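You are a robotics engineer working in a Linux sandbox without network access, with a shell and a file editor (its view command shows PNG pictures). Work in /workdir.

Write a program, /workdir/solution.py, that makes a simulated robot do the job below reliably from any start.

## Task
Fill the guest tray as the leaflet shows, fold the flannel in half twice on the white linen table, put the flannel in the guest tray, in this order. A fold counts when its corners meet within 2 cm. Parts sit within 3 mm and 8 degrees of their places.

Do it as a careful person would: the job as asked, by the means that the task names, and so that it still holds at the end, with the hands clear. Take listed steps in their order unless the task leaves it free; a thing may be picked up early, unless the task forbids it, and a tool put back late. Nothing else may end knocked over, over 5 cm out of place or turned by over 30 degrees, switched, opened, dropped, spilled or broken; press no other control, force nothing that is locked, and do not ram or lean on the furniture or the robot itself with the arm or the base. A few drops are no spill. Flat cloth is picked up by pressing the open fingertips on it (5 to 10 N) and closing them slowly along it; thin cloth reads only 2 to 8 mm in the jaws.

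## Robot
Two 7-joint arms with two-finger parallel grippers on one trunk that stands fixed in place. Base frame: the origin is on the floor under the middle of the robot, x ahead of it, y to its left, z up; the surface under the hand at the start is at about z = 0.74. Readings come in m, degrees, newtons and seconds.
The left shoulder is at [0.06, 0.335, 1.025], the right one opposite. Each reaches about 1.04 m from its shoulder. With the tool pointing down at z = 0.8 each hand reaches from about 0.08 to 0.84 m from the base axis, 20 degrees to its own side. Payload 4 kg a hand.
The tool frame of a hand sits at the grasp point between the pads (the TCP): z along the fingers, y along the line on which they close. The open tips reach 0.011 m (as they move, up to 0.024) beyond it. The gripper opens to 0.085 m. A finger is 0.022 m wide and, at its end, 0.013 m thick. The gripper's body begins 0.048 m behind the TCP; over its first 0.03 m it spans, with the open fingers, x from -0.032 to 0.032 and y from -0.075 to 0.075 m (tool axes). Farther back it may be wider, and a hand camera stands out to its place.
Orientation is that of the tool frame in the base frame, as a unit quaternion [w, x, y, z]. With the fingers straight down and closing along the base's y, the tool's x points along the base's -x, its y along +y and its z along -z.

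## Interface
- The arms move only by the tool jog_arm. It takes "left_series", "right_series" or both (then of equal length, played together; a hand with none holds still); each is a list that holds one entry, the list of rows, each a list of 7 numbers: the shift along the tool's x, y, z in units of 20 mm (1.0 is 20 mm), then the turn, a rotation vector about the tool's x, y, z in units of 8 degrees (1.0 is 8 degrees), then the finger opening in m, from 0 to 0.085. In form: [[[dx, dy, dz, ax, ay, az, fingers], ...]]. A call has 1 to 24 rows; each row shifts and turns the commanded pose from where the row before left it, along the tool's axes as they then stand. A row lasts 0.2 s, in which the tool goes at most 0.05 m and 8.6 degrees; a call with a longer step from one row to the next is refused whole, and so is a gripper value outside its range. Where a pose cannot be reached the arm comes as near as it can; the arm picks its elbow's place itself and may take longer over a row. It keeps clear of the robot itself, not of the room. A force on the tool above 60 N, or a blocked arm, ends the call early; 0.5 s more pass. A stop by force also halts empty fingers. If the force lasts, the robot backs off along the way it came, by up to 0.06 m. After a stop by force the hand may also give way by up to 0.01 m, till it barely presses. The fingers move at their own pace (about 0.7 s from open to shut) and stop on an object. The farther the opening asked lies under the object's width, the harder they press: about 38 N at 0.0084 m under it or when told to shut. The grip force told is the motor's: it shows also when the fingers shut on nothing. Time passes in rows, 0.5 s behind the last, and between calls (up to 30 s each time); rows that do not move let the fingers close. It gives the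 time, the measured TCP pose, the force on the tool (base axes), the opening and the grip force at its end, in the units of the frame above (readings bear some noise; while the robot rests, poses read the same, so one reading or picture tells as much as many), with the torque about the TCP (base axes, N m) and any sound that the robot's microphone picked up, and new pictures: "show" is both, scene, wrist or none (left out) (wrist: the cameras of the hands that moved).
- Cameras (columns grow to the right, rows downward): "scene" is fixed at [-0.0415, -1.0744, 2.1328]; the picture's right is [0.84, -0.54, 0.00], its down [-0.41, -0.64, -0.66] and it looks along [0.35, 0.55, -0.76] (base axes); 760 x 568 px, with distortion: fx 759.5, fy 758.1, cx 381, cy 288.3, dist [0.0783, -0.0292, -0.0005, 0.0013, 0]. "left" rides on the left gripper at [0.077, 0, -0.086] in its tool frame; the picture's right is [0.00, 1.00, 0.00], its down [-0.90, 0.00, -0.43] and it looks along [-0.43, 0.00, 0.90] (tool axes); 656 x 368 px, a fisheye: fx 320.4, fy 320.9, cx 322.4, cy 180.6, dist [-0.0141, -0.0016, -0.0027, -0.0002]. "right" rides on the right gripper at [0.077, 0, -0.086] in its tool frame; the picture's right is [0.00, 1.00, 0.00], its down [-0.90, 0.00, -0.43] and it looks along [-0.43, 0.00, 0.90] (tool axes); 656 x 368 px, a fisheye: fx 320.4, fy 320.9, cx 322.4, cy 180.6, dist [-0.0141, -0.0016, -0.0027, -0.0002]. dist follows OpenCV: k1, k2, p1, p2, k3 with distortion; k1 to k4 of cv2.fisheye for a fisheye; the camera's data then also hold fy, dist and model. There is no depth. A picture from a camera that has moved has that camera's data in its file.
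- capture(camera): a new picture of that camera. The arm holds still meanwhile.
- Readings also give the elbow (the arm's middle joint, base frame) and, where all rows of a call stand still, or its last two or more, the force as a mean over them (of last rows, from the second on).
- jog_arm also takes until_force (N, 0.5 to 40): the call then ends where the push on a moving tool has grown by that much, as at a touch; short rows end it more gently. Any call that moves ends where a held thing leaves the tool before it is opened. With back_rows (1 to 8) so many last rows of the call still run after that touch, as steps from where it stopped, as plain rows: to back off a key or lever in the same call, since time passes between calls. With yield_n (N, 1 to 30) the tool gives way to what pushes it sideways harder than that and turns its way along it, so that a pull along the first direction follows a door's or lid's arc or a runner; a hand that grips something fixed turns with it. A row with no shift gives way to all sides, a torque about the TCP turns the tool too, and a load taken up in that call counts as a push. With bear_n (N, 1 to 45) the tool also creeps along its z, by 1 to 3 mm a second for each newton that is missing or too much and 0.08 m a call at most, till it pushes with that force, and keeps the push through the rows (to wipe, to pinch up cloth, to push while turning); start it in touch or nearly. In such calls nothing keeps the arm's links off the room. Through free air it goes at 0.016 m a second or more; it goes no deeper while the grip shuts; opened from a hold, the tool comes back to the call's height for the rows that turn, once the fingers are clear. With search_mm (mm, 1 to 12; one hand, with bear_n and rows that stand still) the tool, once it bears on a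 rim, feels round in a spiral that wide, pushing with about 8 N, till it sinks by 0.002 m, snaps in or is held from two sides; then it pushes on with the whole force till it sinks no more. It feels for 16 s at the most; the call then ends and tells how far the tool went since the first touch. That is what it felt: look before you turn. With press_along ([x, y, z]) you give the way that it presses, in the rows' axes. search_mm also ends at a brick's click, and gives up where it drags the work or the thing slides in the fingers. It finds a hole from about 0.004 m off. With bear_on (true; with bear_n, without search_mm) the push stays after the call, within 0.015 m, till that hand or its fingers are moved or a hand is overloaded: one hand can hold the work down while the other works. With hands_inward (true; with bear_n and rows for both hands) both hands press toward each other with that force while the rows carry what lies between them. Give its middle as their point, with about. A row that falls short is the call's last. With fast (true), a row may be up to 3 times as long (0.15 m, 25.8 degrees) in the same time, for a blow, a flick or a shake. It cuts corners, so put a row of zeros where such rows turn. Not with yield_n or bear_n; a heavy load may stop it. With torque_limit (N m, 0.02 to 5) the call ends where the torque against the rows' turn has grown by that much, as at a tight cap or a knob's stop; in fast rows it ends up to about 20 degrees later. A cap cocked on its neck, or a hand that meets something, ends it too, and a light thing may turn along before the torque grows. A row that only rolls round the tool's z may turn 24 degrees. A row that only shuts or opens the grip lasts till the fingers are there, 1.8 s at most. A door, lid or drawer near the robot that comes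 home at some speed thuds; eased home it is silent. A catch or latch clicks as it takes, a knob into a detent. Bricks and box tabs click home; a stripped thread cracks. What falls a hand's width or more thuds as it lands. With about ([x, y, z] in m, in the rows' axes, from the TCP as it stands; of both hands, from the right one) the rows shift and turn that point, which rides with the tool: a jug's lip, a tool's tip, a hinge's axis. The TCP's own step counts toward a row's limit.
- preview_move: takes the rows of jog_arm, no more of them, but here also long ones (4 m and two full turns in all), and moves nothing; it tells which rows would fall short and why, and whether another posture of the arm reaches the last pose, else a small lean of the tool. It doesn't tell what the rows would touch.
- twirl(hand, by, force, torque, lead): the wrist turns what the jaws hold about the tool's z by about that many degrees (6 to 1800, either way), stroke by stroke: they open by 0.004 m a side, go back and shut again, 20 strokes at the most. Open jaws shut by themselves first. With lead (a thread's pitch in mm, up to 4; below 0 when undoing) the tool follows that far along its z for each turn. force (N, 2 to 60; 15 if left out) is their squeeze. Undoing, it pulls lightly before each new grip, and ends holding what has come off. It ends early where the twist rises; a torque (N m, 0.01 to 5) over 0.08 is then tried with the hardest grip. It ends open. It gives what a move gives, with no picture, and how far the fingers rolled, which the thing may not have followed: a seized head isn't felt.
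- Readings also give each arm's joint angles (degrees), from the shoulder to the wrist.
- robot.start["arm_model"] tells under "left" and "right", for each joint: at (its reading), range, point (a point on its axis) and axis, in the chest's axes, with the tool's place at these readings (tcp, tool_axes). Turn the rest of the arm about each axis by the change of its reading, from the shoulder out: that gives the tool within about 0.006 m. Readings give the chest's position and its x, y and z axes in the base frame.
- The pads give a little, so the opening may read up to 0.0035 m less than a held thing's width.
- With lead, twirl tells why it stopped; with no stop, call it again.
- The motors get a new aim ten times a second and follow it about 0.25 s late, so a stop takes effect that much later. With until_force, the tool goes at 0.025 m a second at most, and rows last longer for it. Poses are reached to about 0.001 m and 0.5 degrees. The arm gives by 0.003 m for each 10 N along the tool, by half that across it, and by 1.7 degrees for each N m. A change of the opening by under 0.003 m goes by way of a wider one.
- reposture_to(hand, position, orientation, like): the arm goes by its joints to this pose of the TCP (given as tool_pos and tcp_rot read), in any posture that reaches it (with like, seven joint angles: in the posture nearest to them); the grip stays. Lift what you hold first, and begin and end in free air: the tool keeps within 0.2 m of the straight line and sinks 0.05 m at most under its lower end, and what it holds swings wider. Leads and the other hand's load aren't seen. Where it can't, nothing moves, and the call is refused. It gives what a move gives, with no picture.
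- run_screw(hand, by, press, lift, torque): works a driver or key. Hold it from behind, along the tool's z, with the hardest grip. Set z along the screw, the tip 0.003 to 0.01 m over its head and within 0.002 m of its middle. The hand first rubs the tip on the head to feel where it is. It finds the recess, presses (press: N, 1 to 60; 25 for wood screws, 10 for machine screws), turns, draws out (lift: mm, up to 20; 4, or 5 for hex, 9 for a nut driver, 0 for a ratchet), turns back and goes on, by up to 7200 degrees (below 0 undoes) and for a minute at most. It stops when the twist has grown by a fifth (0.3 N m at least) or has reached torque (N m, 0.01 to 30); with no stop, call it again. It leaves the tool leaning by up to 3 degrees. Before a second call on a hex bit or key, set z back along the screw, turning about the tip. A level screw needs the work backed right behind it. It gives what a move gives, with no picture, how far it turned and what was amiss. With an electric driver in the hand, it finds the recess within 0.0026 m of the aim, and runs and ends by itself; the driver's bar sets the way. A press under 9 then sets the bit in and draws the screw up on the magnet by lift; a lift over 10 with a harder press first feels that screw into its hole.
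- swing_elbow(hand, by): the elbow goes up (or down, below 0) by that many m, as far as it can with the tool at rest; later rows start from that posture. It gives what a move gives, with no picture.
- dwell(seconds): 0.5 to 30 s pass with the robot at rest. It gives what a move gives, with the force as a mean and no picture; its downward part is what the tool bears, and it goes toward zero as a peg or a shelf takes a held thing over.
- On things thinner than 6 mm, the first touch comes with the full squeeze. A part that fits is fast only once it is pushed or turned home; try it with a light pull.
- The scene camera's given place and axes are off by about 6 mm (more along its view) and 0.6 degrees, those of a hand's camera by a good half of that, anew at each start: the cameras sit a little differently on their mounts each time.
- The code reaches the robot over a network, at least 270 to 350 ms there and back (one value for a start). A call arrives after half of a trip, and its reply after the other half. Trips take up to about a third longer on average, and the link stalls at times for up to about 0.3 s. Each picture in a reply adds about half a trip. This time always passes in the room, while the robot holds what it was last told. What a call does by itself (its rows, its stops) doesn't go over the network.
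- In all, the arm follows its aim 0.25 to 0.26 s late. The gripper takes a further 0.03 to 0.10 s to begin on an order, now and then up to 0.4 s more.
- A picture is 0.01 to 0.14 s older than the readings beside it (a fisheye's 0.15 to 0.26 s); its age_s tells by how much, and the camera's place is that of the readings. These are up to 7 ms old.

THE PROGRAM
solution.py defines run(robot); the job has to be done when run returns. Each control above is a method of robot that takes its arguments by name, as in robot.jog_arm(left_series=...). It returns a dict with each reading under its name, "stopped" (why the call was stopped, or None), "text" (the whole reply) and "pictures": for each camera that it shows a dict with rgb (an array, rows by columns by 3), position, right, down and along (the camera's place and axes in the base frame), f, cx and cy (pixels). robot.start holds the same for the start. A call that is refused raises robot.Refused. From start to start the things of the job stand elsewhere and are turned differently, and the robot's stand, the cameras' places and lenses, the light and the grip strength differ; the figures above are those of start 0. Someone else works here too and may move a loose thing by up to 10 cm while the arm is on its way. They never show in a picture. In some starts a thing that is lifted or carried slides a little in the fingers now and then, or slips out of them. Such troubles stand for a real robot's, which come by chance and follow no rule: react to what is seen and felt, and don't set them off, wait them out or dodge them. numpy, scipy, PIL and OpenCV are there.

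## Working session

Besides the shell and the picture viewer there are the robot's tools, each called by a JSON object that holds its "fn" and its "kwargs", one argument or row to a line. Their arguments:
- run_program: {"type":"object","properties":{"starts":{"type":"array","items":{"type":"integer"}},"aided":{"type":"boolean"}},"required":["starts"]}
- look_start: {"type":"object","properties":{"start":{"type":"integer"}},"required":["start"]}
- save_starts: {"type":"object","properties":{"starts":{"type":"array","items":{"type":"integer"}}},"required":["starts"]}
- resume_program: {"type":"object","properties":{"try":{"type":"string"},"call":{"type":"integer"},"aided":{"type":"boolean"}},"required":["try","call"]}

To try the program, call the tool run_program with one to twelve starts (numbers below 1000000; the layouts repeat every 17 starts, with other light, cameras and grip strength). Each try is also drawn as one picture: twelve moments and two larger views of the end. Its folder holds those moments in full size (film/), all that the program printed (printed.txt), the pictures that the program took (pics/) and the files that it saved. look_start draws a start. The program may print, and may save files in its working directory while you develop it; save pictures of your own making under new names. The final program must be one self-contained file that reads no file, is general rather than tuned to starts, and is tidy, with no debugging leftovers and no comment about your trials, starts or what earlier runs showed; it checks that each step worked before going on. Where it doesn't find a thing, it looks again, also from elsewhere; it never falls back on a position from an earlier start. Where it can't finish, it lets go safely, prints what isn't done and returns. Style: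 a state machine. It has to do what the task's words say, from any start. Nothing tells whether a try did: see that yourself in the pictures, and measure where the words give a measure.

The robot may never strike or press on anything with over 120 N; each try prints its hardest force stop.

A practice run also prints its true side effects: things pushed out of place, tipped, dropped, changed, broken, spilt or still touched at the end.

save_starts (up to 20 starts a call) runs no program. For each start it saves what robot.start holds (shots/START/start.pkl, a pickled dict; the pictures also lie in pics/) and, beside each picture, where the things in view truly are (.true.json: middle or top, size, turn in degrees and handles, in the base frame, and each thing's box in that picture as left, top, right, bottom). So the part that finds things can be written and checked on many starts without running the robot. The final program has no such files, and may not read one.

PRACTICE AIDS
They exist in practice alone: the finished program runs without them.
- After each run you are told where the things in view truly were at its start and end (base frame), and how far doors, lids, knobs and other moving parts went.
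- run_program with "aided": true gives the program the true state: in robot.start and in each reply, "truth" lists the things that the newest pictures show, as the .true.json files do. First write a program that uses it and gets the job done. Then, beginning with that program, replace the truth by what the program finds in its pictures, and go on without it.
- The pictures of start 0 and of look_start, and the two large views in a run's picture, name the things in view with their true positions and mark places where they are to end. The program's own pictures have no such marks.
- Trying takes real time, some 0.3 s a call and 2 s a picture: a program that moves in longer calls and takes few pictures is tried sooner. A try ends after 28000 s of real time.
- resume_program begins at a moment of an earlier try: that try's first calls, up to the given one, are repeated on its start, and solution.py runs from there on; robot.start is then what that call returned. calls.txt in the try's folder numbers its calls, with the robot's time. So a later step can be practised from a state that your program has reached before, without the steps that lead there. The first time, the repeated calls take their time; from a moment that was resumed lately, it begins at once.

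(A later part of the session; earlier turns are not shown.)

View /workdir/tmp/a.png

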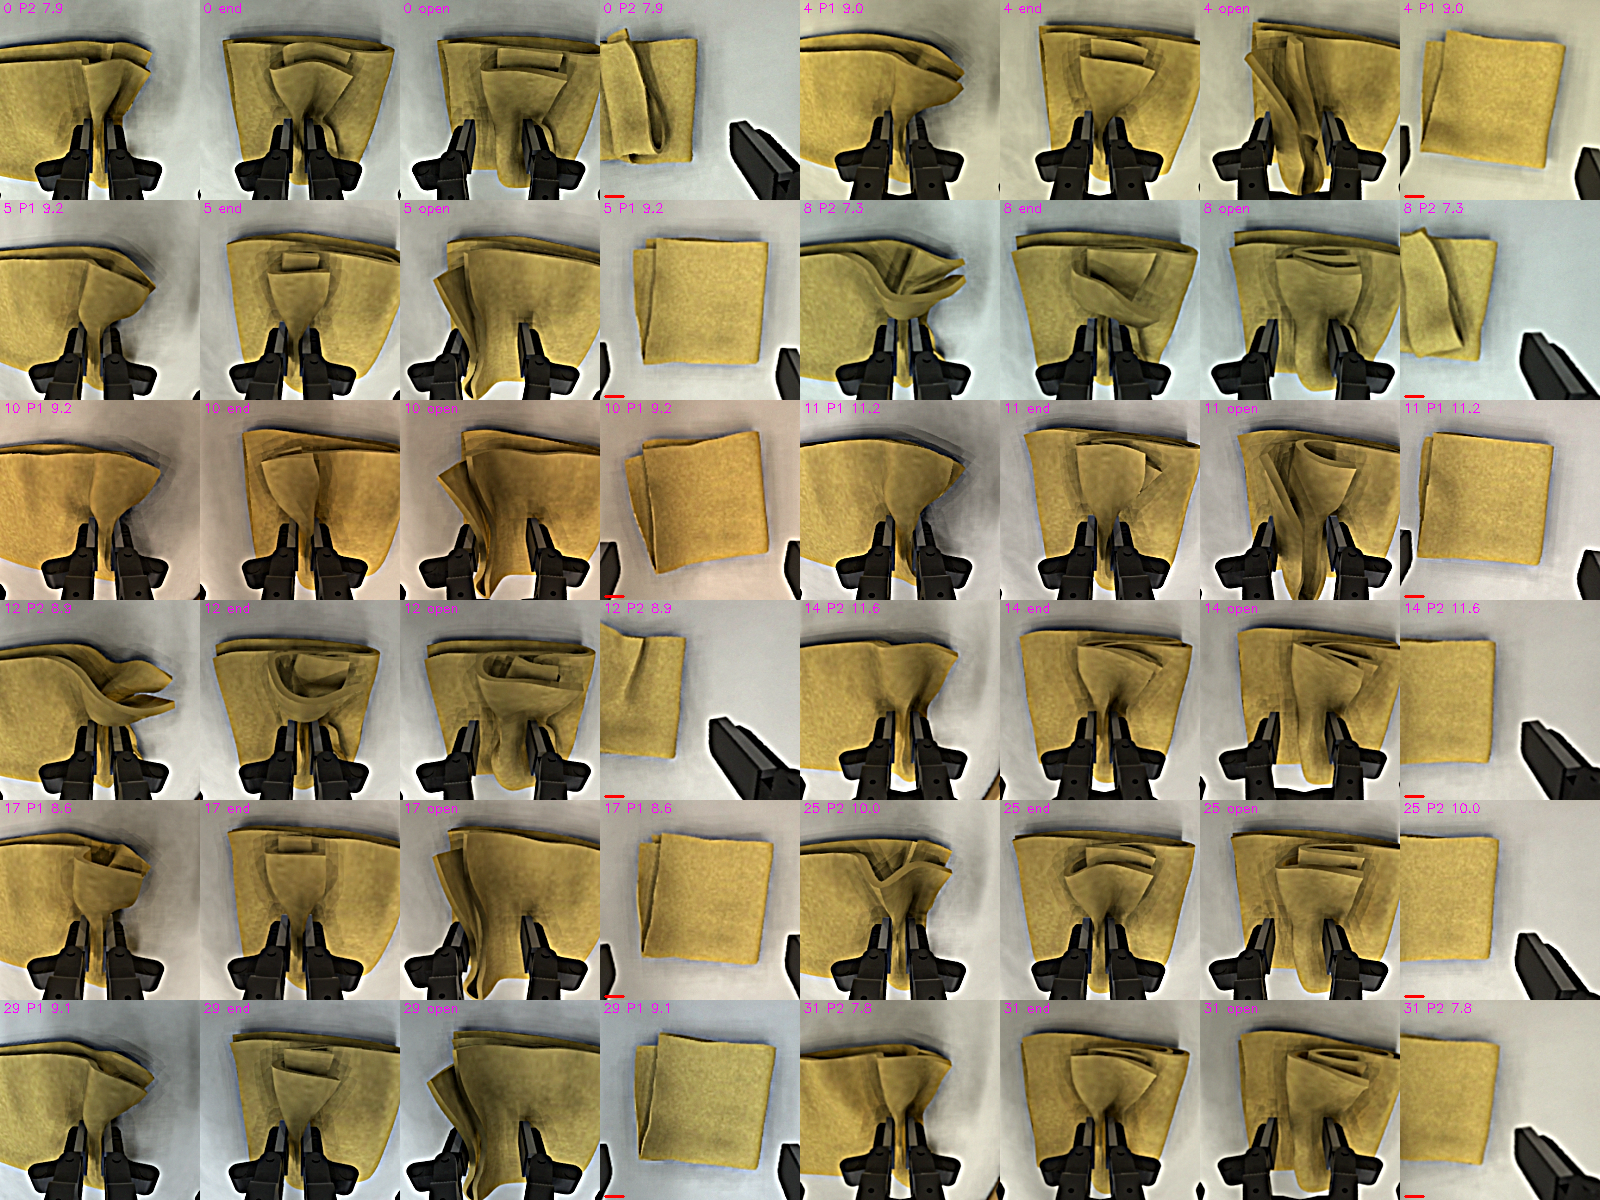

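```bash
cd /workdir; wc -l dev/p*.py dev/x_*.py; cat dev/p9_flannel.py
```

```text
  217 dev/p1_geometry.py
  266 dev/p2_plan.py
  137 dev/p3_view.py
  202 dev/p4_fit.py
   93 dev/p5_cloth.py
   99 dev/p6_scene.py
  129 dev/p7_motion.py
  205 dev/p8_job.py
  294 dev/p9_flannel.py
    2 dev/x_cloth.py
   64 dev/x_log.py
   10 dev/x_resume.py
   25 dev/x_survey.py
   29 dev/x_try.py
 1772 total


# Ways for one hand with the flannel: the fingertips' distance from where the way is counted, their height
# and the opening.  The first counts from the table's edge, the second from the tray's wall.
ONTO_TABLE = ((-0.035, 0.065, 0), (0.02, 0.034, 0), (0.165, 0.024, 0), (0.36, 0.018, 0),
              (0.36, 0.018, 0.024), (0.4, 0.026, 0.035), (0.4, 0.08, 0.035))
INTO_TRAY = ((-0.025, 0.125, 0), (0.01, 0.11, 0), (0.04, 0.085, 0), (0.065, 0.055, 0), (0.1, 0.04, 0), (0.132, 0.036, 0),
             (0.132, 0.036, 0.035), (0.142, 0.036, 0.05), (0.16, 0.052, 0.06), (0.16, 0.11, 0.06))
# The second fold's way, counted from the end of the strip that stays.
ONTO_END = ((-0.221, 0.036, 0), (-0.19, 0.074, 0), (-0.133, 0.089, 0), (-0.067, 0.076, 0), (-0.027, 0.044, 0))
OFF_END = ((0.015, 0.022, 0), (0.015, 0.022, 0.024), (0.015, 0.022, 0.024), (0.022, 0.022, 0.036),
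           (0.06, 0.028, 0.036), (0.06, 0.072, 0.036))
HANGING, HANGING_OPEN = 0.21, 0.36    # from these heights of the fingertips it hangs free, folded and unfolded
SHEAR = 0.0
CAUGHT = 0.0012               # shut fingers that stand wider than this have flannel between them


class Folding(Looking):
    """The steps that spread the flannel, fold it and put it into the tray."""

    quad, folds, spreads = None, 0, 0

    def look_down(self, target, distance):
        """A view from as straight over the target as either hand gets."""
        def price(option):
            hand, turn, slant = option
            return strain(hand, pose(*option)) + abs(turn) / 200 + slant / 10 - SIDE[hand] * target[1]

        def pose(hand, turn, slant):
            return gaze(target, azimuth(target - shoulder(hand)) + turn, distance, slant)

        best = min(product(SIDE, range(-60, 61, 30), (0, 10, 20, 30)), key=price)
        self.park(OTHER[best[0]])
        return self.look_from({best[0]: pose(*best)})

    def look_across(self, target):
        """A view from each side of the target."""
        goals = {}
        for hand, side in SIDE.items():
            options = {(turn, slant): gaze(target - 0.03 * heading((turn - 90) * side), (turn - 90) * side, 0.4, slant)
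                       for turn in (0, 15, 30, 45) for slant in (20, 30, 40, 50)}
            goals[hand] = options[min(options, key=lambda key: strain(hand, options[key]) + sum(key) / 40)]
        return self.look_from(goals)

    def see_flannel(self):
        """Looks at the flannel, and again if it lay off the middle of the pictures."""
        scene = self.scene
        for _ in range(3):
            target = on_table(scene.flannel.mean(0))
            views = self.look_down(target, 0.28) if self.folds == 2 else self.look_across(target)
            if not scene.find_flannel(views, LAYER * (2 if self.folds else 1)):
                raise Setback("the flannel is not where it was")
            if np.linalg.norm(scene.flannel.mean(0) - target[:2]) < (0.025 if self.folds == 2 else 0.05):
                break

    def assess(self):
        self.see_flannel()
        self.quad = quad = Quad(self.scene.flannel)
        if self.folds == 0:
            flat = np.all(np.abs(quad.sides - FLANNEL + 0.004) < 0.011) and quad.raggedness < 0.012
            return State.FOLD_ONCE if flat else State.SPREAD
        return State.FOLD_AGAIN if self.folds == 1 else State.STOW

    # With two hands ----------------------------------------------------------

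    def pinch(self, hand, way, force):
        """Presses the open fingertips on the flannel and closes them slowly along the way."""
        arms, (first, opening) = self.arms, way[0]
        arms.touch(hand, first.raised(TABLE - 0.02 - first((0, 0, tip_reach(0.0)))[2]), 2.5)
        tool = arms.tool(hand)
        arms.move({hand: [(tool, opening)] + [(pose.raised(tool.p[2] - first.p[2]), gap) for pose, gap in way]},
                  still=3, bear_n=force, press_along=(-tool.R[2]).tolist())
        if arms.gap(hand) < CAUGHT:
            raise Setback("the fingers did not catch the flannel")

    def pinch_hem(self, corners, pinch, far=False):
        """Takes the flannel's near or far side by its corners, one in each hand."""
        across, clutter = unit(corners["left"] - corners["right"]), self.scene.clutter()
        ahead, turned = -leftward(across), -1 if far else 1
        spots = {hand: hem_spot(self.scene.flannel, corner, -SIDE[hand] * across, turned * ahead)
                 for hand, corner in corners.items()}
        width, ways = np.linalg.norm(spots["left"] - spots["right"]), {}
        for hand, spot in spots.items():
            middle = spot + turned * (pinch.bite - pinch.opening / 2) * ahead
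            tilt = hem_stance(hand, middle, 0.0, azimuth(ahead), width, clutter, [0]).tilt
            ways[hand] = pinching(pinch, spot, azimuth(turned * ahead), -90 * SIDE[hand] * turned, tilt)
        self.arms.travel({hand: way[0][0].raised(0.06) for hand, way in ways.items()}, opening=pinch.opening)
        self.arms.move({hand: [way[0][0].raised(0.03)] for hand, way in ways.items()})
        for hand, way in ways.items():
            self.pinch(hand, way, pinch.force)
        return azimuth(ahead)

    def carry_hem(self, way, inward=0.0, **options):
        """Moves the held hem along waypoints: its middle, height, width and perhaps the opening."""
        clutter, across = self.scene.clutter(), heading(inward + 90)[:2]
        self.arms.move({hand: [(hem_stance(hand, middle + side * width / 2 * across, height, inward, width, clutter).tool,
                                *(opening or [0.0])) for middle, height, width, *opening in way]
                        for hand, side in SIDE.items()}, **options)

    def drop_hem(self, middle, height, width, inward=0.0):
        """Opens the fingers a little and lets them go on, so that the hem rolls out flat."""
        ahead = heading(inward)[:2]
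        self.carry_hem([(middle, height, width, 0.016)], inward, still=1)
        self.carry_hem([(middle + on * ahead, height + up, width, 0.03) for on, up in
                        ((0.007, 0), (0.045, 0.006), (0.045, 0.05))], inward, step=0.01)

    def fingertips(self, hand):
        return self.arms.tool(hand)((0, 0, tip_reach(0.0)))

    def held_hem(self):
        """The middle and the width of the held hem."""
        right, left = self.fingertips("right")[:2], self.fingertips("left")[:2]
        return (right + left) / 2, np.linalg.norm(left - right)

    def work_site(self):
        """The y at which to spread the flannel: beside the tray, where the hands get to most easily."""
        scene, clutter, width = self.scene, self.scene.clutter(), FLANNEL - 2 * HEM_INSET
        tray = scene.tray(TRAY_BODY)
        beside = tray[tray[:, 0] < scene.edge + 0.38, 1]

        def price(y):
            end = np.array([scene.edge + 0.25, y - np.sign(y) * FLANNEL / 2])
            return (sum(hem_stance(hand, (scene.edge + x, y + side * width / 2), 0.015, 0, width, clutter).price
                        for hand, side in SIDE.items() for x in (0.05, 0.2, 0.34))
                    + 2 * self.plan_fold(end, end + [0, np.sign(y) * FLANNEL])[0])

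        return min((limit + side * (FLANNEL / 2 + gap) for limit, side in ((beside.max(), 1), (beside.min(), -1))
                    for gap in (0.05, 0.07, 0.09, 0.11)), key=price)

    def draw_hem(self, inward):
        """Lifts the pinched hem, hangs the flannel in front of the table and draws it over the edge."""
        arms, edge = self.arms, self.scene.edge
        self.folds = 0
        middle, width = self.held_hem()
        self.carry_hem([(middle, 0.03, width), (middle - [0.02, 0], 0.1, width)], inward, step=0.02)
        high, low = np.array([edge + 0.03, middle[1]]), np.array([edge - 0.035, self.work_site()])
        self.scene.flannel = np.array([low + [0.2, 0]])
        self.carry_hem([((middle + high) / 2, 0.22, width), (high, HANGING_OPEN, width),
                        (low + [0.03, 0], HANGING_OPEN, width), (low, 0.3, width)], step=0.03)
        wide = FLANNEL - 2 * HEM_INSET + 0.006
        arms.follow({hand: [arms.tool(hand).shifted((0, side * (wide - width) / 2, 0))] for hand, side in SIDE.items()},
                    step=0.003, until_force=2)
        width = self.held_hem()[1] - 0.006
        self.carry_hem([(low + [x, 0], height, width) for x, height in
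                        ((0, 0.065), (0.055, 0.034), (0.2, 0.024), (0.335, 0.016))], step=0.025)
        self.drop_hem(low + [0.335, 0], 0.016, width)

    def spread(self):
        """Lays the flannel out flat, by the side that looks most like a hem."""
        doubled = self.spreads and cv2.contourArea(self.scene.flannel.astype(np.float32)) < 0.75 * FLANNEL ** 2
        self.draw_hem(self.pinch_hem(nearest_hem(self.scene.flannel), PLEAT if doubled else HEM))
        self.spreads += 1
        return State.ASSESS

    def unfold(self):
        """Opens the flannel up again, by the far side of its top layer."""
        far_right, far_left = self.quad.corners[2:]
        self.draw_hem(self.pinch_hem({"left": far_left, "right": far_right}, PLEAT, far=True))
        return State.ASSESS

    def fold_once(self):
        """Lays the near hem onto the far one."""
        near_left, near_right, far_right, far_left = self.quad.corners
        self.pinch_hem({"left": near_left, "right": near_right}, HEM)
        near, far = (near_left + near_right) / 2, (far_left + far_right) / 2 + [0, SHEAR]
        width, inward = self.held_hem()[1], azimuth(leftward(far_right - far_left))
        self.carry_hem([(near + share * (far - near), height, width) for share, height in
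                        ((0.114, 0.034), (0.26, 0.074), (0.49, 0.089), (0.74, 0.074), (0.88, 0.039))], inward, step=0.02)
        end = far - 0.002 * heading(inward)[:2]
        self.carry_hem([(end, 0.016, width)], inward, step=0.01)
        self.drop_hem(end, 0.016, width, inward)
        self.folds = 1
        return State.ASSESS

    # With one hand -----------------------------------------------------------

    def pinch_alone(self, hand, way, force):
        self.park(OTHER[hand])
        self.arms.travel({hand: way[0][0].raised(0.07)}, opening=way[0][1])
        self.arms.move({hand: [way[0][0].raised(0.035)]})
        self.pinch(hand, way, force)

    def draw_down(self, hand, way, hanging):
        """Lifts the flannel till it hangs free, takes it to the start of a way and draws it along that."""
        arms, tool = self.arms, self.arms.tool(hand)
        lift = TABLE + hanging - self.fingertips(hand)[2]
        start = way[0][0].raised(tool.p[2] + lift - way[0][0].p[2])
        passage = arms.way_to(hand, start.shifted((0.06, 0, 0)))
        passage = [pose.raised((tool.p[2] + lift - pose.p[2]) / 2) for pose in passage]
        arms.move({hand: [tool.raised(0.1)] + passage + [start, way[0][0]]}, step=0.025, still=3)
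        arms.move({hand: way[1:]}, step=0.02)

    def draw_out(self, hand):
        """Hangs what one hand holds of the flannel in front of the table and draws it over the edge."""
        brink, clutter = np.array([self.scene.edge, self.work_site()]), self.scene.clutter()
        _, way = min((trailing_way(hand, ONTO_TABLE, brink, 0, -90 * SIDE[hand], tilt, clutter) for tilt in (0, 20, 40)),
                     key=first_of)
        self.scene.flannel, self.folds = np.array([brink + [0.2, 0]]), 0
        self.draw_down(hand, way, HANGING_OPEN)

    def fetch(self):
        """Brings the flannel to the work site with one hand, from where two hands cannot take it."""
        middle, clutter = self.scene.flannel.mean(0), self.scene.clutter()
        ways = [(hand, tilt, pinching(PLEAT, middle - PLEAT.bite * heading(inward)[:2], inward, 90, tilt))
                for hand, inward, tilt in product(SIDE, range(0, 360, 45), (0, 20, 40))]
        hand, _, way = min(ways, key=lambda option: option[1] / 20 + way_price(option[0], option[2], clutter))
        self.pinch_alone(hand, [(pose.raised(0.02), opening) for pose, opening in way], PLEAT.force)
        self.draw_out(hand)
        self.spreads = 1
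        return State.ASSESS

    def plan_fold(self, start, end):
        """The price, hand and ways for laying the strip's end at `start` onto that at `end`."""
        clutter, towards, options = self.scene.clutter(), azimuth(end - start), []
        for hand, facing, tilt in product(SIDE, (90, -90), (0, 15)):
            ways = [pinching(END, start, towards, facing, tilt)] + [drawing(way, end, towards, 0, facing, tilt)
                                                                    for way in (ONTO_END, OFF_END)]
            options.append((tilt / 15 + way_price(hand, ways[0], clutter) + way_price(hand, ways[2], clutter), hand, ways))
        return min(options, key=first_of)

    def strip_ends(self):
        """The middles of the outline's side next to the tray and of the opposite one."""
        corners = self.quad.corners
        return sorted((corners[[0, 3]].mean(0), corners[[1, 2]].mean(0)), key=lambda end: abs(end[1] - self.scene.tray.p[1]))

    def fold_again(self):
        """Lays the strip's end that is next to the tray onto its other end."""
        start, end = self.strip_ends()
        _, hand, (pinch, over, off) = self.plan_fold(start, end)
        self.pinch_alone(hand, pinch, END.force)
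        self.arms.move({hand: over}, step=0.02)
        self.arms.move({hand: off[:1]}, step=0.01)
        self.arms.move({hand: off[1:]}, step=0.01)
        self.scene.flannel, self.folds = np.array([end + (start - end) / 4]), 2
        return State.ASSESS

    def plan_stow(self):
        """The price, hand and ways for taking the flannel by its crease and drawing it into the tray."""
        scene, clutter, (crease, ends) = self.scene, self.scene.clutter(), self.strip_ends()
        options = []
        for hand, facing, tilt, side in product(SIDE, (90, -90), (0, 10, 20, 30), (1, -1)):
            pinch = pinching(BACK, crease, azimuth(ends - crease), facing, tilt)
            price, way = trailing_way(hand, INTO_TRAY, scene.tray(COMPARTMENT - [0, side * WALL, 0])[:2],
                                      scene.tray.yaw + 90 * side, -facing, tilt, clutter)
            passage = sweep(hand, pinch[-1][0].raised(HANGING), way[0][0].raised(HANGING - INTO_TRAY[0][1]))
            price += way_price(hand, pinch, clutter) + max(strain(hand, tool) for tool in passage)
            options.append((price + tilt / 20 + len(passage) / 10, hand, pinch, way))
        return min(options, key=first_of)

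    def stow(self):
        """Lifts the folded flannel by its crease and draws it over the tray's wall into the compartment."""
        _, hand, pinch, way = self.plan_stow()
        self.pinch_alone(hand, pinch, BACK.force)
        self.draw_down(hand, way, HANGING)
        return State.INSPECT

    def inspect(self):
        self.look_down(self.scene.tray(COMPARTMENT), 0.28)
        return State.DONE


class Job(Filling, Folding):
    """The state machine: each state is a method that gives the next state or raises a Setback."""

    def __init__(self, robot):
        super().__init__(robot)
        self.setbacks = Counter()

    def run(self, state=State.SURVEY):
        while state is not State.DONE:
            try:
                state = getattr(self, state.name.lower())()
            except Setback as setback:
                state = self.recover(state, setback)

    def recover(self, state, setback):
        print(f"{state.name}: {setback}")
        self.setbacks[state] += 1
        if self.setbacks[state] > 3:
            return State.DONE
        if state is State.PLACE and self.holding():
            self.put_back()
        for hand in SIDE:
            if self.arms.tool(hand).p[2] < CRUISE - 0.02:
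                self.arms.follow({hand: [self.arms.tool(hand).raised(0.004)]})
                self.arms.grip(hand, min(WIDE, self.arms.gap(hand) + 0.02))
                self.arms.follow({hand: [self.arms.tool(hand).raised(0.12)]})
        if state in (State.SPREAD, State.FOLD_ONCE, State.FOLD_AGAIN, State.STOW, State.UNFOLD):
            return State.ASSESS
        return State.SEARCH if state in (State.PICK, State.PLACE, State.CHOOSE, State.SEARCH) else State.DONE


def run(robot):
    Job(robot).run()
```

```bash
cd /workdir; cat dev/x_try.py; cat dev/p2_plan.py
```

```text
def counter():
    n = int(open('/workdir/tmp/variant.txt').read()); open('/workdir/tmp/variant.txt', 'w').write(str(n + 1)); return n
def shot(job, tag, *hands):
    CUR['state'] = tag; snap(job, *hands); CUR['state'] = 'x'
def until(job, state, stop, most=14):
    for _ in range(most):
        if state in (stop, State.DONE): break
        try: state = getattr(job, state.name.lower())()
        except Setback as e: state = job.recover(state, e)
    return state is stop
def fold2(job, name, pinch=END, share=.5, low=.022, sweep_to=.015, lift=.005, wide=.036):
    arms, scene = job.arms, job.scene
    start, end = job.strip_ends(); towards = azimuth(end - start); hand = 'left'; facing = -90
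    side = heading(towards - 90)[:2] * (share - .5) * .13; start, end = start + side, end + side; half = np.linalg.norm(end - start) / 2
    job.pinch_alone(hand, pinching(pinch, start, towards, facing, 0), pinch.force)
    name = '%s %.1f' % (name, arms.gap(hand) * 1e3); shot(job, name, hand); L('variant', name)
    r = half - pinch.bite - .003; e = .005 - pinch.bite; way = []
    for phi in (20, 45, 70, 90, 110, 135, 155):
        rad = np.interp(phi, (0, 90, 180), (r, r + lift, half + e)); x, z = -half - rad * heading(phi)[0], .006 + rad * heading(phi)[1]
        way += drawing([(x, max(z, low), 0)], end, towards, 0, facing, 0)
    arms.move({hand: way + drawing([(e, low, 0)], end, towards, 0, facing, 0)}, step=.02); shot(job, 'end', hand)
    arms.move({hand: drawing([(e, low, .024), (e, low, .024), (e + .007, low, wide)], end, towards, 0, facing, 0)}, step=.01); shot(job, 'open', hand)
    arms.move({hand: drawing([(sweep_to, low + .006, wide), (sweep_to, .072, wide)], end, towards, 0, facing, 0)}, step=.01)
    scene.flannel, job.folds = np.array([end - side + (start - end) / 4]), 2
    job.assess(); REC[-1]['target'] = on_table(end - side + (start - end) / 4, .012); REC[-1]['state'] = name
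V = [dict(name='P1', pinch=Pinch(.064, .055, .0064, 10, 10), sweep_to=.025), dict(name='P2', pinch=Pinch(.05, .066, 0, 0, 10), sweep_to=.025)]
def dev_run(job):
    first = counter(); job.survey()
    if until(job, State.ASSESS, State.FOLD_AGAIN, 20): fold2(job, **V[first % len(V)])


# ---------------------------------------------------------------------------
# The arms and the hands
# ---------------------------------------------------------------------------

UPPER_ARM, FOREARM, WRIST_TO_TCP = 0.421, 0.314, 0.3095
CAMERA = np.array([0.077, 0.0, -0.086])
CAMERA_AXIS = unit(np.array([-0.43, 0.0, 0.903]))
WIDE = 0.085
PAD_HALF, FINGER = 0.011, 0.013       # a fingertip's half width and its thickness


def shoulder(hand):
    return np.array([0.06, 0.335 * SIDE[hand], 1.025])


def posture(hand, tool):
    """The joint angles with the elbow up, and the wrist's distance from the shoulder."""
    mirror = np.diag([1.0, -SIDE[hand], 1.0])
    wrist = mirror @ (tool.p - WRIST_TO_TCP * tool.R[:, 2] - shoulder(hand))
    span = np.linalg.norm(wrist)
    bend = np.arccos(np.clip((span ** 2 - UPPER_ARM ** 2 - FOREARM ** 2) / (2 * UPPER_ARM * FOREARM), -1, 1))
    lift = np.arccos(wrist[2] / span) - np.arctan2(FOREARM * np.sin(bend), UPPER_ARM + FOREARM * np.cos(bend))
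    q1, q2, q4 = azimuth(wrist), np.degrees(lift), np.degrees(bend)
    rest = (rot("z", q1) @ rot("y", q2 + q4)).T @ mirror @ tool.R @ mirror @ rot("z", 180)
    q5 = wrap(-azimuth(rest[:, 2]), 180)
    rest = rot("z", q5) @ rest
    q6 = np.degrees(np.arctan2(rest[0, 2], rest[2, 2]))
    q7 = -azimuth((rot("y", -q6) @ rest)[:, 0])
    return np.array([q1, q2, 0.0, q4, q5, q6, q7]), span


def strain(hand, tool):
    """How awkward a tool pose is for the arm: near 0 when easy, infinite when out of reach."""
    q, span = posture(hand, tool)
    roll = abs(q[6]) if abs(q[5]) > 30 else abs(wrap(q[4] + q[6]))
    if not 0.28 < span < 0.725 or abs(q[5]) > 110 or roll > 150 or abs(q[0]) > 85:
        return np.inf
    excess = np.array([(span - 0.70) / 0.02, (0.34 - span) / 0.06, (abs(q[5]) - 95) / 15,
                       (15 - abs(q[5])) / 25, (roll - 100) / 40, (abs(q[4]) - 50) / 50])
    return float(np.sum(np.maximum(excess, 0) ** 2) + 0.1 * (roll / 100) ** 2)


def tip_reach(opening):
    """How far the fingertips reach beyond the TCP."""
    return np.sqrt(0.0575 ** 2 - (opening / 2 - 0.0055) ** 2) - 0.033


def hand_boxes(opening):
    """The hand as boxes (x, y and z ranges) in the tool's frame."""
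    y, tip = opening / 2, tip_reach(opening)
    finger = [((-PAD_HALF, PAD_HALF), (y, y + 0.013), (tip - 0.04, tip)),
              ((-0.016, 0.016), (y, y + 0.029), (tip - 0.057, tip - 0.04)),
              ((-0.014, 0.014), (0.055, 0.073), (-0.09, -0.032))]
    mirrored = [(xs, (-ys[1], -ys[0]), zs) for xs, ys, zs in finger]
    return finger + mirrored + [((-0.02, 0.02), (-0.05, 0.05), (-0.068, -0.046)),
                                ((-0.032, 0.032), (-0.04, 0.04), (-0.095, -0.068)),
                                ((-0.053, -0.028), (-0.018, 0.018), (-0.112, -0.075)),
                                ((0.058, 0.094), (-0.016, 0.016), (-0.11, -0.076)),
                                ((0.03, 0.079), (-0.048, 0.048), (-0.153, -0.133)),
                                ((-0.038, 0.038), (-0.038, 0.038), (-0.2, -0.095))]


@cache
def hand_points(opening):
    """Points all over the hand's surface."""
    points = []
    for box in hand_boxes(opening):
        spacing = 0.012 if box[2][1] > -0.06 else 0.024
        ticks = [np.linspace(low, high, int(np.ceil((high - low) / spacing - 0.1)) + 1) for low, high in box]
        points += [point for point in product(*ticks) if any(c in ends for c, ends in zip(point, box))]
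    return np.array(points)


def facing_of(tool):
    """The azimuth of the hand's camera side, whatever the tilt."""
    return azimuth(tool.R[:, 1]) + 90


def sweep(hand, start, goal, wrist_roll=None):
    """Poses from start to goal that turn the way round which the last joint allows."""
    def bearing(tool):
        return azimuth(tool.p - WRIST_TO_TCP * tool.R[:, 2] - shoulder(hand))

    first, last = (wrap(facing_of(tool) - bearing(tool)) for tool in (start, goal))
    if wrist_roll is not None and abs(first) > 110 and first * wrist_roll * SIDE[hand] > 0:
        first -= 360 * np.sign(first)
    turn = last - first + wrap(bearing(goal) - bearing(start))
    rest = Rotation.from_matrix((rot("z", turn) @ start.R).T @ goal.R).as_rotvec()
    count = int(max(abs(turn) / 30, np.linalg.norm(goal.p - start.p) / 0.12, np.linalg.norm(rest) / 0.5)) + 1
    return [Pose(start.p + s * (goal.p - start.p),
                 rot("z", s * turn) @ start.R @ Rotation.from_rotvec(s * rest).as_matrix())
            for s in np.arange(1, count + 1) / count]


# ---------------------------------------------------------------------------
# Planning a carry
# ---------------------------------------------------------------------------

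TILTS = (0, 15, 25, 35, 45, 55)
CRUISE = TABLE + 0.115        # the hand and its load pass over everything at this height
PICK_PLAY, PLACE_PLAY = 0.018, 0.007   # how much wider than the part the fingers open

Carry = namedtuple("Carry", "price hand grip pick place seat")


def distance_to(prism, points):
    """The distance of points, given in the prism's frame, from it (below 0 inside)."""
    over = np.abs(points[..., :2]) - [prism.half_x - prism.corner, prism.half_y - prism.corner]
    side = np.linalg.norm(np.maximum(over, 0), axis=-1) + np.minimum(over.max(-1), 0) - prism.corner
    if prism.wall:
        side = np.abs(side + prism.wall / 2) - prism.wall / 2
    above = points[..., 2] - prism.top
    return np.hypot(np.maximum(side, 0), np.maximum(above, 0)) + np.minimum(np.maximum(side, above), 0)


class Clutter:
    """What stands on the table, as the hand has to see it."""

    def __init__(self, table_edge):
        self.table_edge = table_edge
        self.items = []

    def add(self, pose, prisms, slack=0.0):
        """`slack` tells how much nearer than usual the hand may come."""
        self.items += [(pose, prism, slack) for prism in prisms]

    def clearance(self, points, target):
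        """The least distance from each set of points (..., n, 3) to anything."""
        height = points[..., 2] - TABLE
        foot = max(self.table_edge + LEAFLET_FOOT, target[0] + 0.045)
        least = np.minimum(height + 0.008, 0.87 * (foot + LEAFLET_SLOPE * height - points[..., 0]))
        for pose, prism, slack in self.items:
            if np.linalg.norm((pose.p - target)[:2]) < 0.25 + max(prism[:2]):
                least = np.minimum(least, distance_to(prism, pose.inverse()(points)) + slack)
        return least.min(-1)


def grasp(grip, facing, tilt):
    """The tool's pose in the part's frame."""
    R = pointing(facing, tilt)
    bite = 0.011 if grip.low > 0.02 else 0.006
    height = grip.low + bite * np.cos(np.radians(tilt)) + PAD_HALF * np.sin(np.radians(tilt))
    return Pose(np.array([*grip.xy, height]) - (tip_reach(grip.width) - bite) * R[:, 2], R)


def aloft(tool, part_pose):
    """The tool lifted till the part in it is at cruising height."""
    return tool.raised(CRUISE - part_pose.p[2])


def grasp_prices(hand, part, pose, tools, opening, clutter):
    """The price of each tool pose for taking the part at `pose`, or leaving it there."""
    prices = np.array([max(strain(hand, tool), strain(hand, aloft(tool, pose))) for tool in tools])
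    usable = np.flatnonzero(np.isfinite(prices))
    if len(usable):
        shape = hand_points(opening)
        points = np.array([tools[i](shape) for i in usable])
        room = clutter.clearance(points, pose.p)
        inside = np.min([distance_to(prism, pose.inverse()(points)).min(-1) for prism in part.prisms], axis=0)
        prices[usable] += np.where((room < 0.003) | (inside < 0.001), np.inf,
                                   (np.maximum(0.013 - room, 0) / 0.006) ** 2)
    return prices


def plan_carry(hand, part, source, seats, clutter):
    """The cheapest way for a hand to bring the part from `source` to one of the poses `seats`."""
    options = []
    for grip, tilt in product(part.grips, TILTS):
        facings = grip.facings or np.arange(0, 360, 10)
        holds = [grasp(grip, facing, tilt) for facing in facings]
        picks = [source * hold for hold in holds]
        pick_prices = grasp_prices(hand, part, source, picks, min(WIDE, grip.width + PICK_PLAY), clutter)
        if not np.isfinite(pick_prices).any():
            continue
        for seat in seats:
            places = [seat.raised(part.drop) * hold for hold in holds]
            place_prices = grasp_prices(hand, part, seat, places, grip.width + PLACE_PLAY, clutter)
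            pairs = ([(i, i) for i in range(len(holds))] if grip.facings else
                     product(np.argsort(pick_prices)[:4], np.argsort(place_prices)[:4]))
            for i, j in pairs:
                turn = abs(wrap(facing_of(picks[i]) - facing_of(places[j])))
                price = grip.price + tilt / 50 + turn / 400 + pick_prices[i] + place_prices[j]
                if np.isfinite(price):
                    goal = Pose(seat.p, places[j].R @ holds[i].R.T)
                    options.append(Carry(price, hand, grip, picks[i], places[j], goal))
    for option in sorted(options, key=lambda option: option.price):
        way = sweep(hand, aloft(option.pick, source), aloft(option.place, option.seat))
        if all(np.isfinite(strain(hand, tool)) for tool in way):
            return option
    return None


# ---------------------------------------------------------------------------
# Planning the hands' poses at the flannel
# ---------------------------------------------------------------------------

# How the fingers take the flannel: their opening, how far the inner one is from the edge, how much higher
# it stands than the outer one, the most that the hand leans for that, and the push.
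Pinch = namedtuple("Pinch", "opening bite step lean force")
HEM = Pinch(0.04, 0.02, 0.0035, 7, 7)         # one layer at its edge
PLEAT = Pinch(0.03, 0.05, 0.0, 0, 6)          # the top layer alone
END = Pinch(0.06, 0.035, 0.0064, 12, 10)      # two layers at their edge
BACK = Pinch(0.07, 0.045, 0.013, 20, 10)      # four layers at their crease
TRAIL = 30

Stance = namedtuple("Stance", "price tool tilt")


def first_of(option):
    return option[0]


def pose_prices(hand, tools, clutter, opening):
    """What each tool pose costs in strain and in nearness to things."""
    prices = np.array([strain(hand, tool) for tool in tools])
    usable = np.flatnonzero(np.isfinite(prices))
    if len(usable):
        points = np.array([tools[i](hand_points(opening)) for i in usable])
        points[..., 2] = np.maximum(points[..., 2], TABLE + 0.015)
        prices[usable] += (np.maximum(0.02 - clutter.clearance(points, tools[0].p), 0) / 0.01) ** 2
    return prices


def leaning(xy, height, towards, lean, facing, tilt):
    """A tool pose that closes along the azimuth `towards`, the fingertips trailing the hand by the angle `lean`.

    The camera faces to the left or right of that way (`facing` is 90 or -90).
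    """
    R = rot("z", towards) @ rot("y", lean) @ pointing(facing, tilt)
    return Pose(on_table(xy, height) - tip_reach(0.0) * R[:, 2], R)


def hem_stance(hand, xy, height, inward, width, clutter, pitches=range(0, 35, 5)):
    """The easiest pose for a hand that holds a hem, facing the other hand `width` away, its price and its tilt."""
    tilts = [tilt for tilt in range(0, 55, 5) if tilt == 50 or width / 2 > heading(tilt) @ (0.094, -0.1, 0) + 0.017]
    stances = list(product(tilts, pitches))
    tools = [leaning(xy, height, inward, -pitch, -90 * SIDE[hand], tilt) for tilt, pitch in stances]
    prices = pose_prices(hand, tools, clutter, 0.04) + [(abs(tilt - 20) + pitch) / 20 for tilt, pitch in stances]
    best = np.argmin(prices)
    return Stance(prices[best], tools[best], stances[best][0])


def pinching(pinch, edge, inward, facing, tilt):
    """The waypoints for a pinch at a point of the flannel's edge: the inner finger stays and the outer one comes to it."""
    return [(leaning(edge + (pinch.bite - gap / 2) * heading(inward)[:2], 0.0, inward,
                     -min(pinch.lean, np.degrees(pinch.step / (gap + FINGER))), facing, tilt), gap)
            for gap in np.linspace(pinch.opening, 0, int(pinch.opening / 0.004) + 1)]


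def drawing(way, origin, towards, lean, facing, tilt):
    """The waypoints for a way that gives the fingertips' distances from `origin`, their heights and the openings."""
    return [(leaning(origin + on * heading(towards)[:2], height, towards, lean, facing, tilt), opening)
            for on, height, opening in way]


def way_price(hand, way, clutter):
    """The price of the worst among a way's first, middle and last waypoints."""
    return max(pose_prices(hand, [tool], clutter, opening)[0] for tool, opening in (way[0], way[len(way) // 2], way[-1]))


def trailing_way(hand, way, brink, towards, facing, tilt, clutter):
    """The price and the waypoints of the easiest manner of drawing the flannel over a brink."""
    ways = {lean: drawing(way, brink, towards, lean, facing, tilt) for lean in (0, 10, 20, 30)}
    return min(((abs(lean - TRAIL) / 30 + way_price(hand, way, clutter), way) for lean, way in ways.items()), key=first_of)
```

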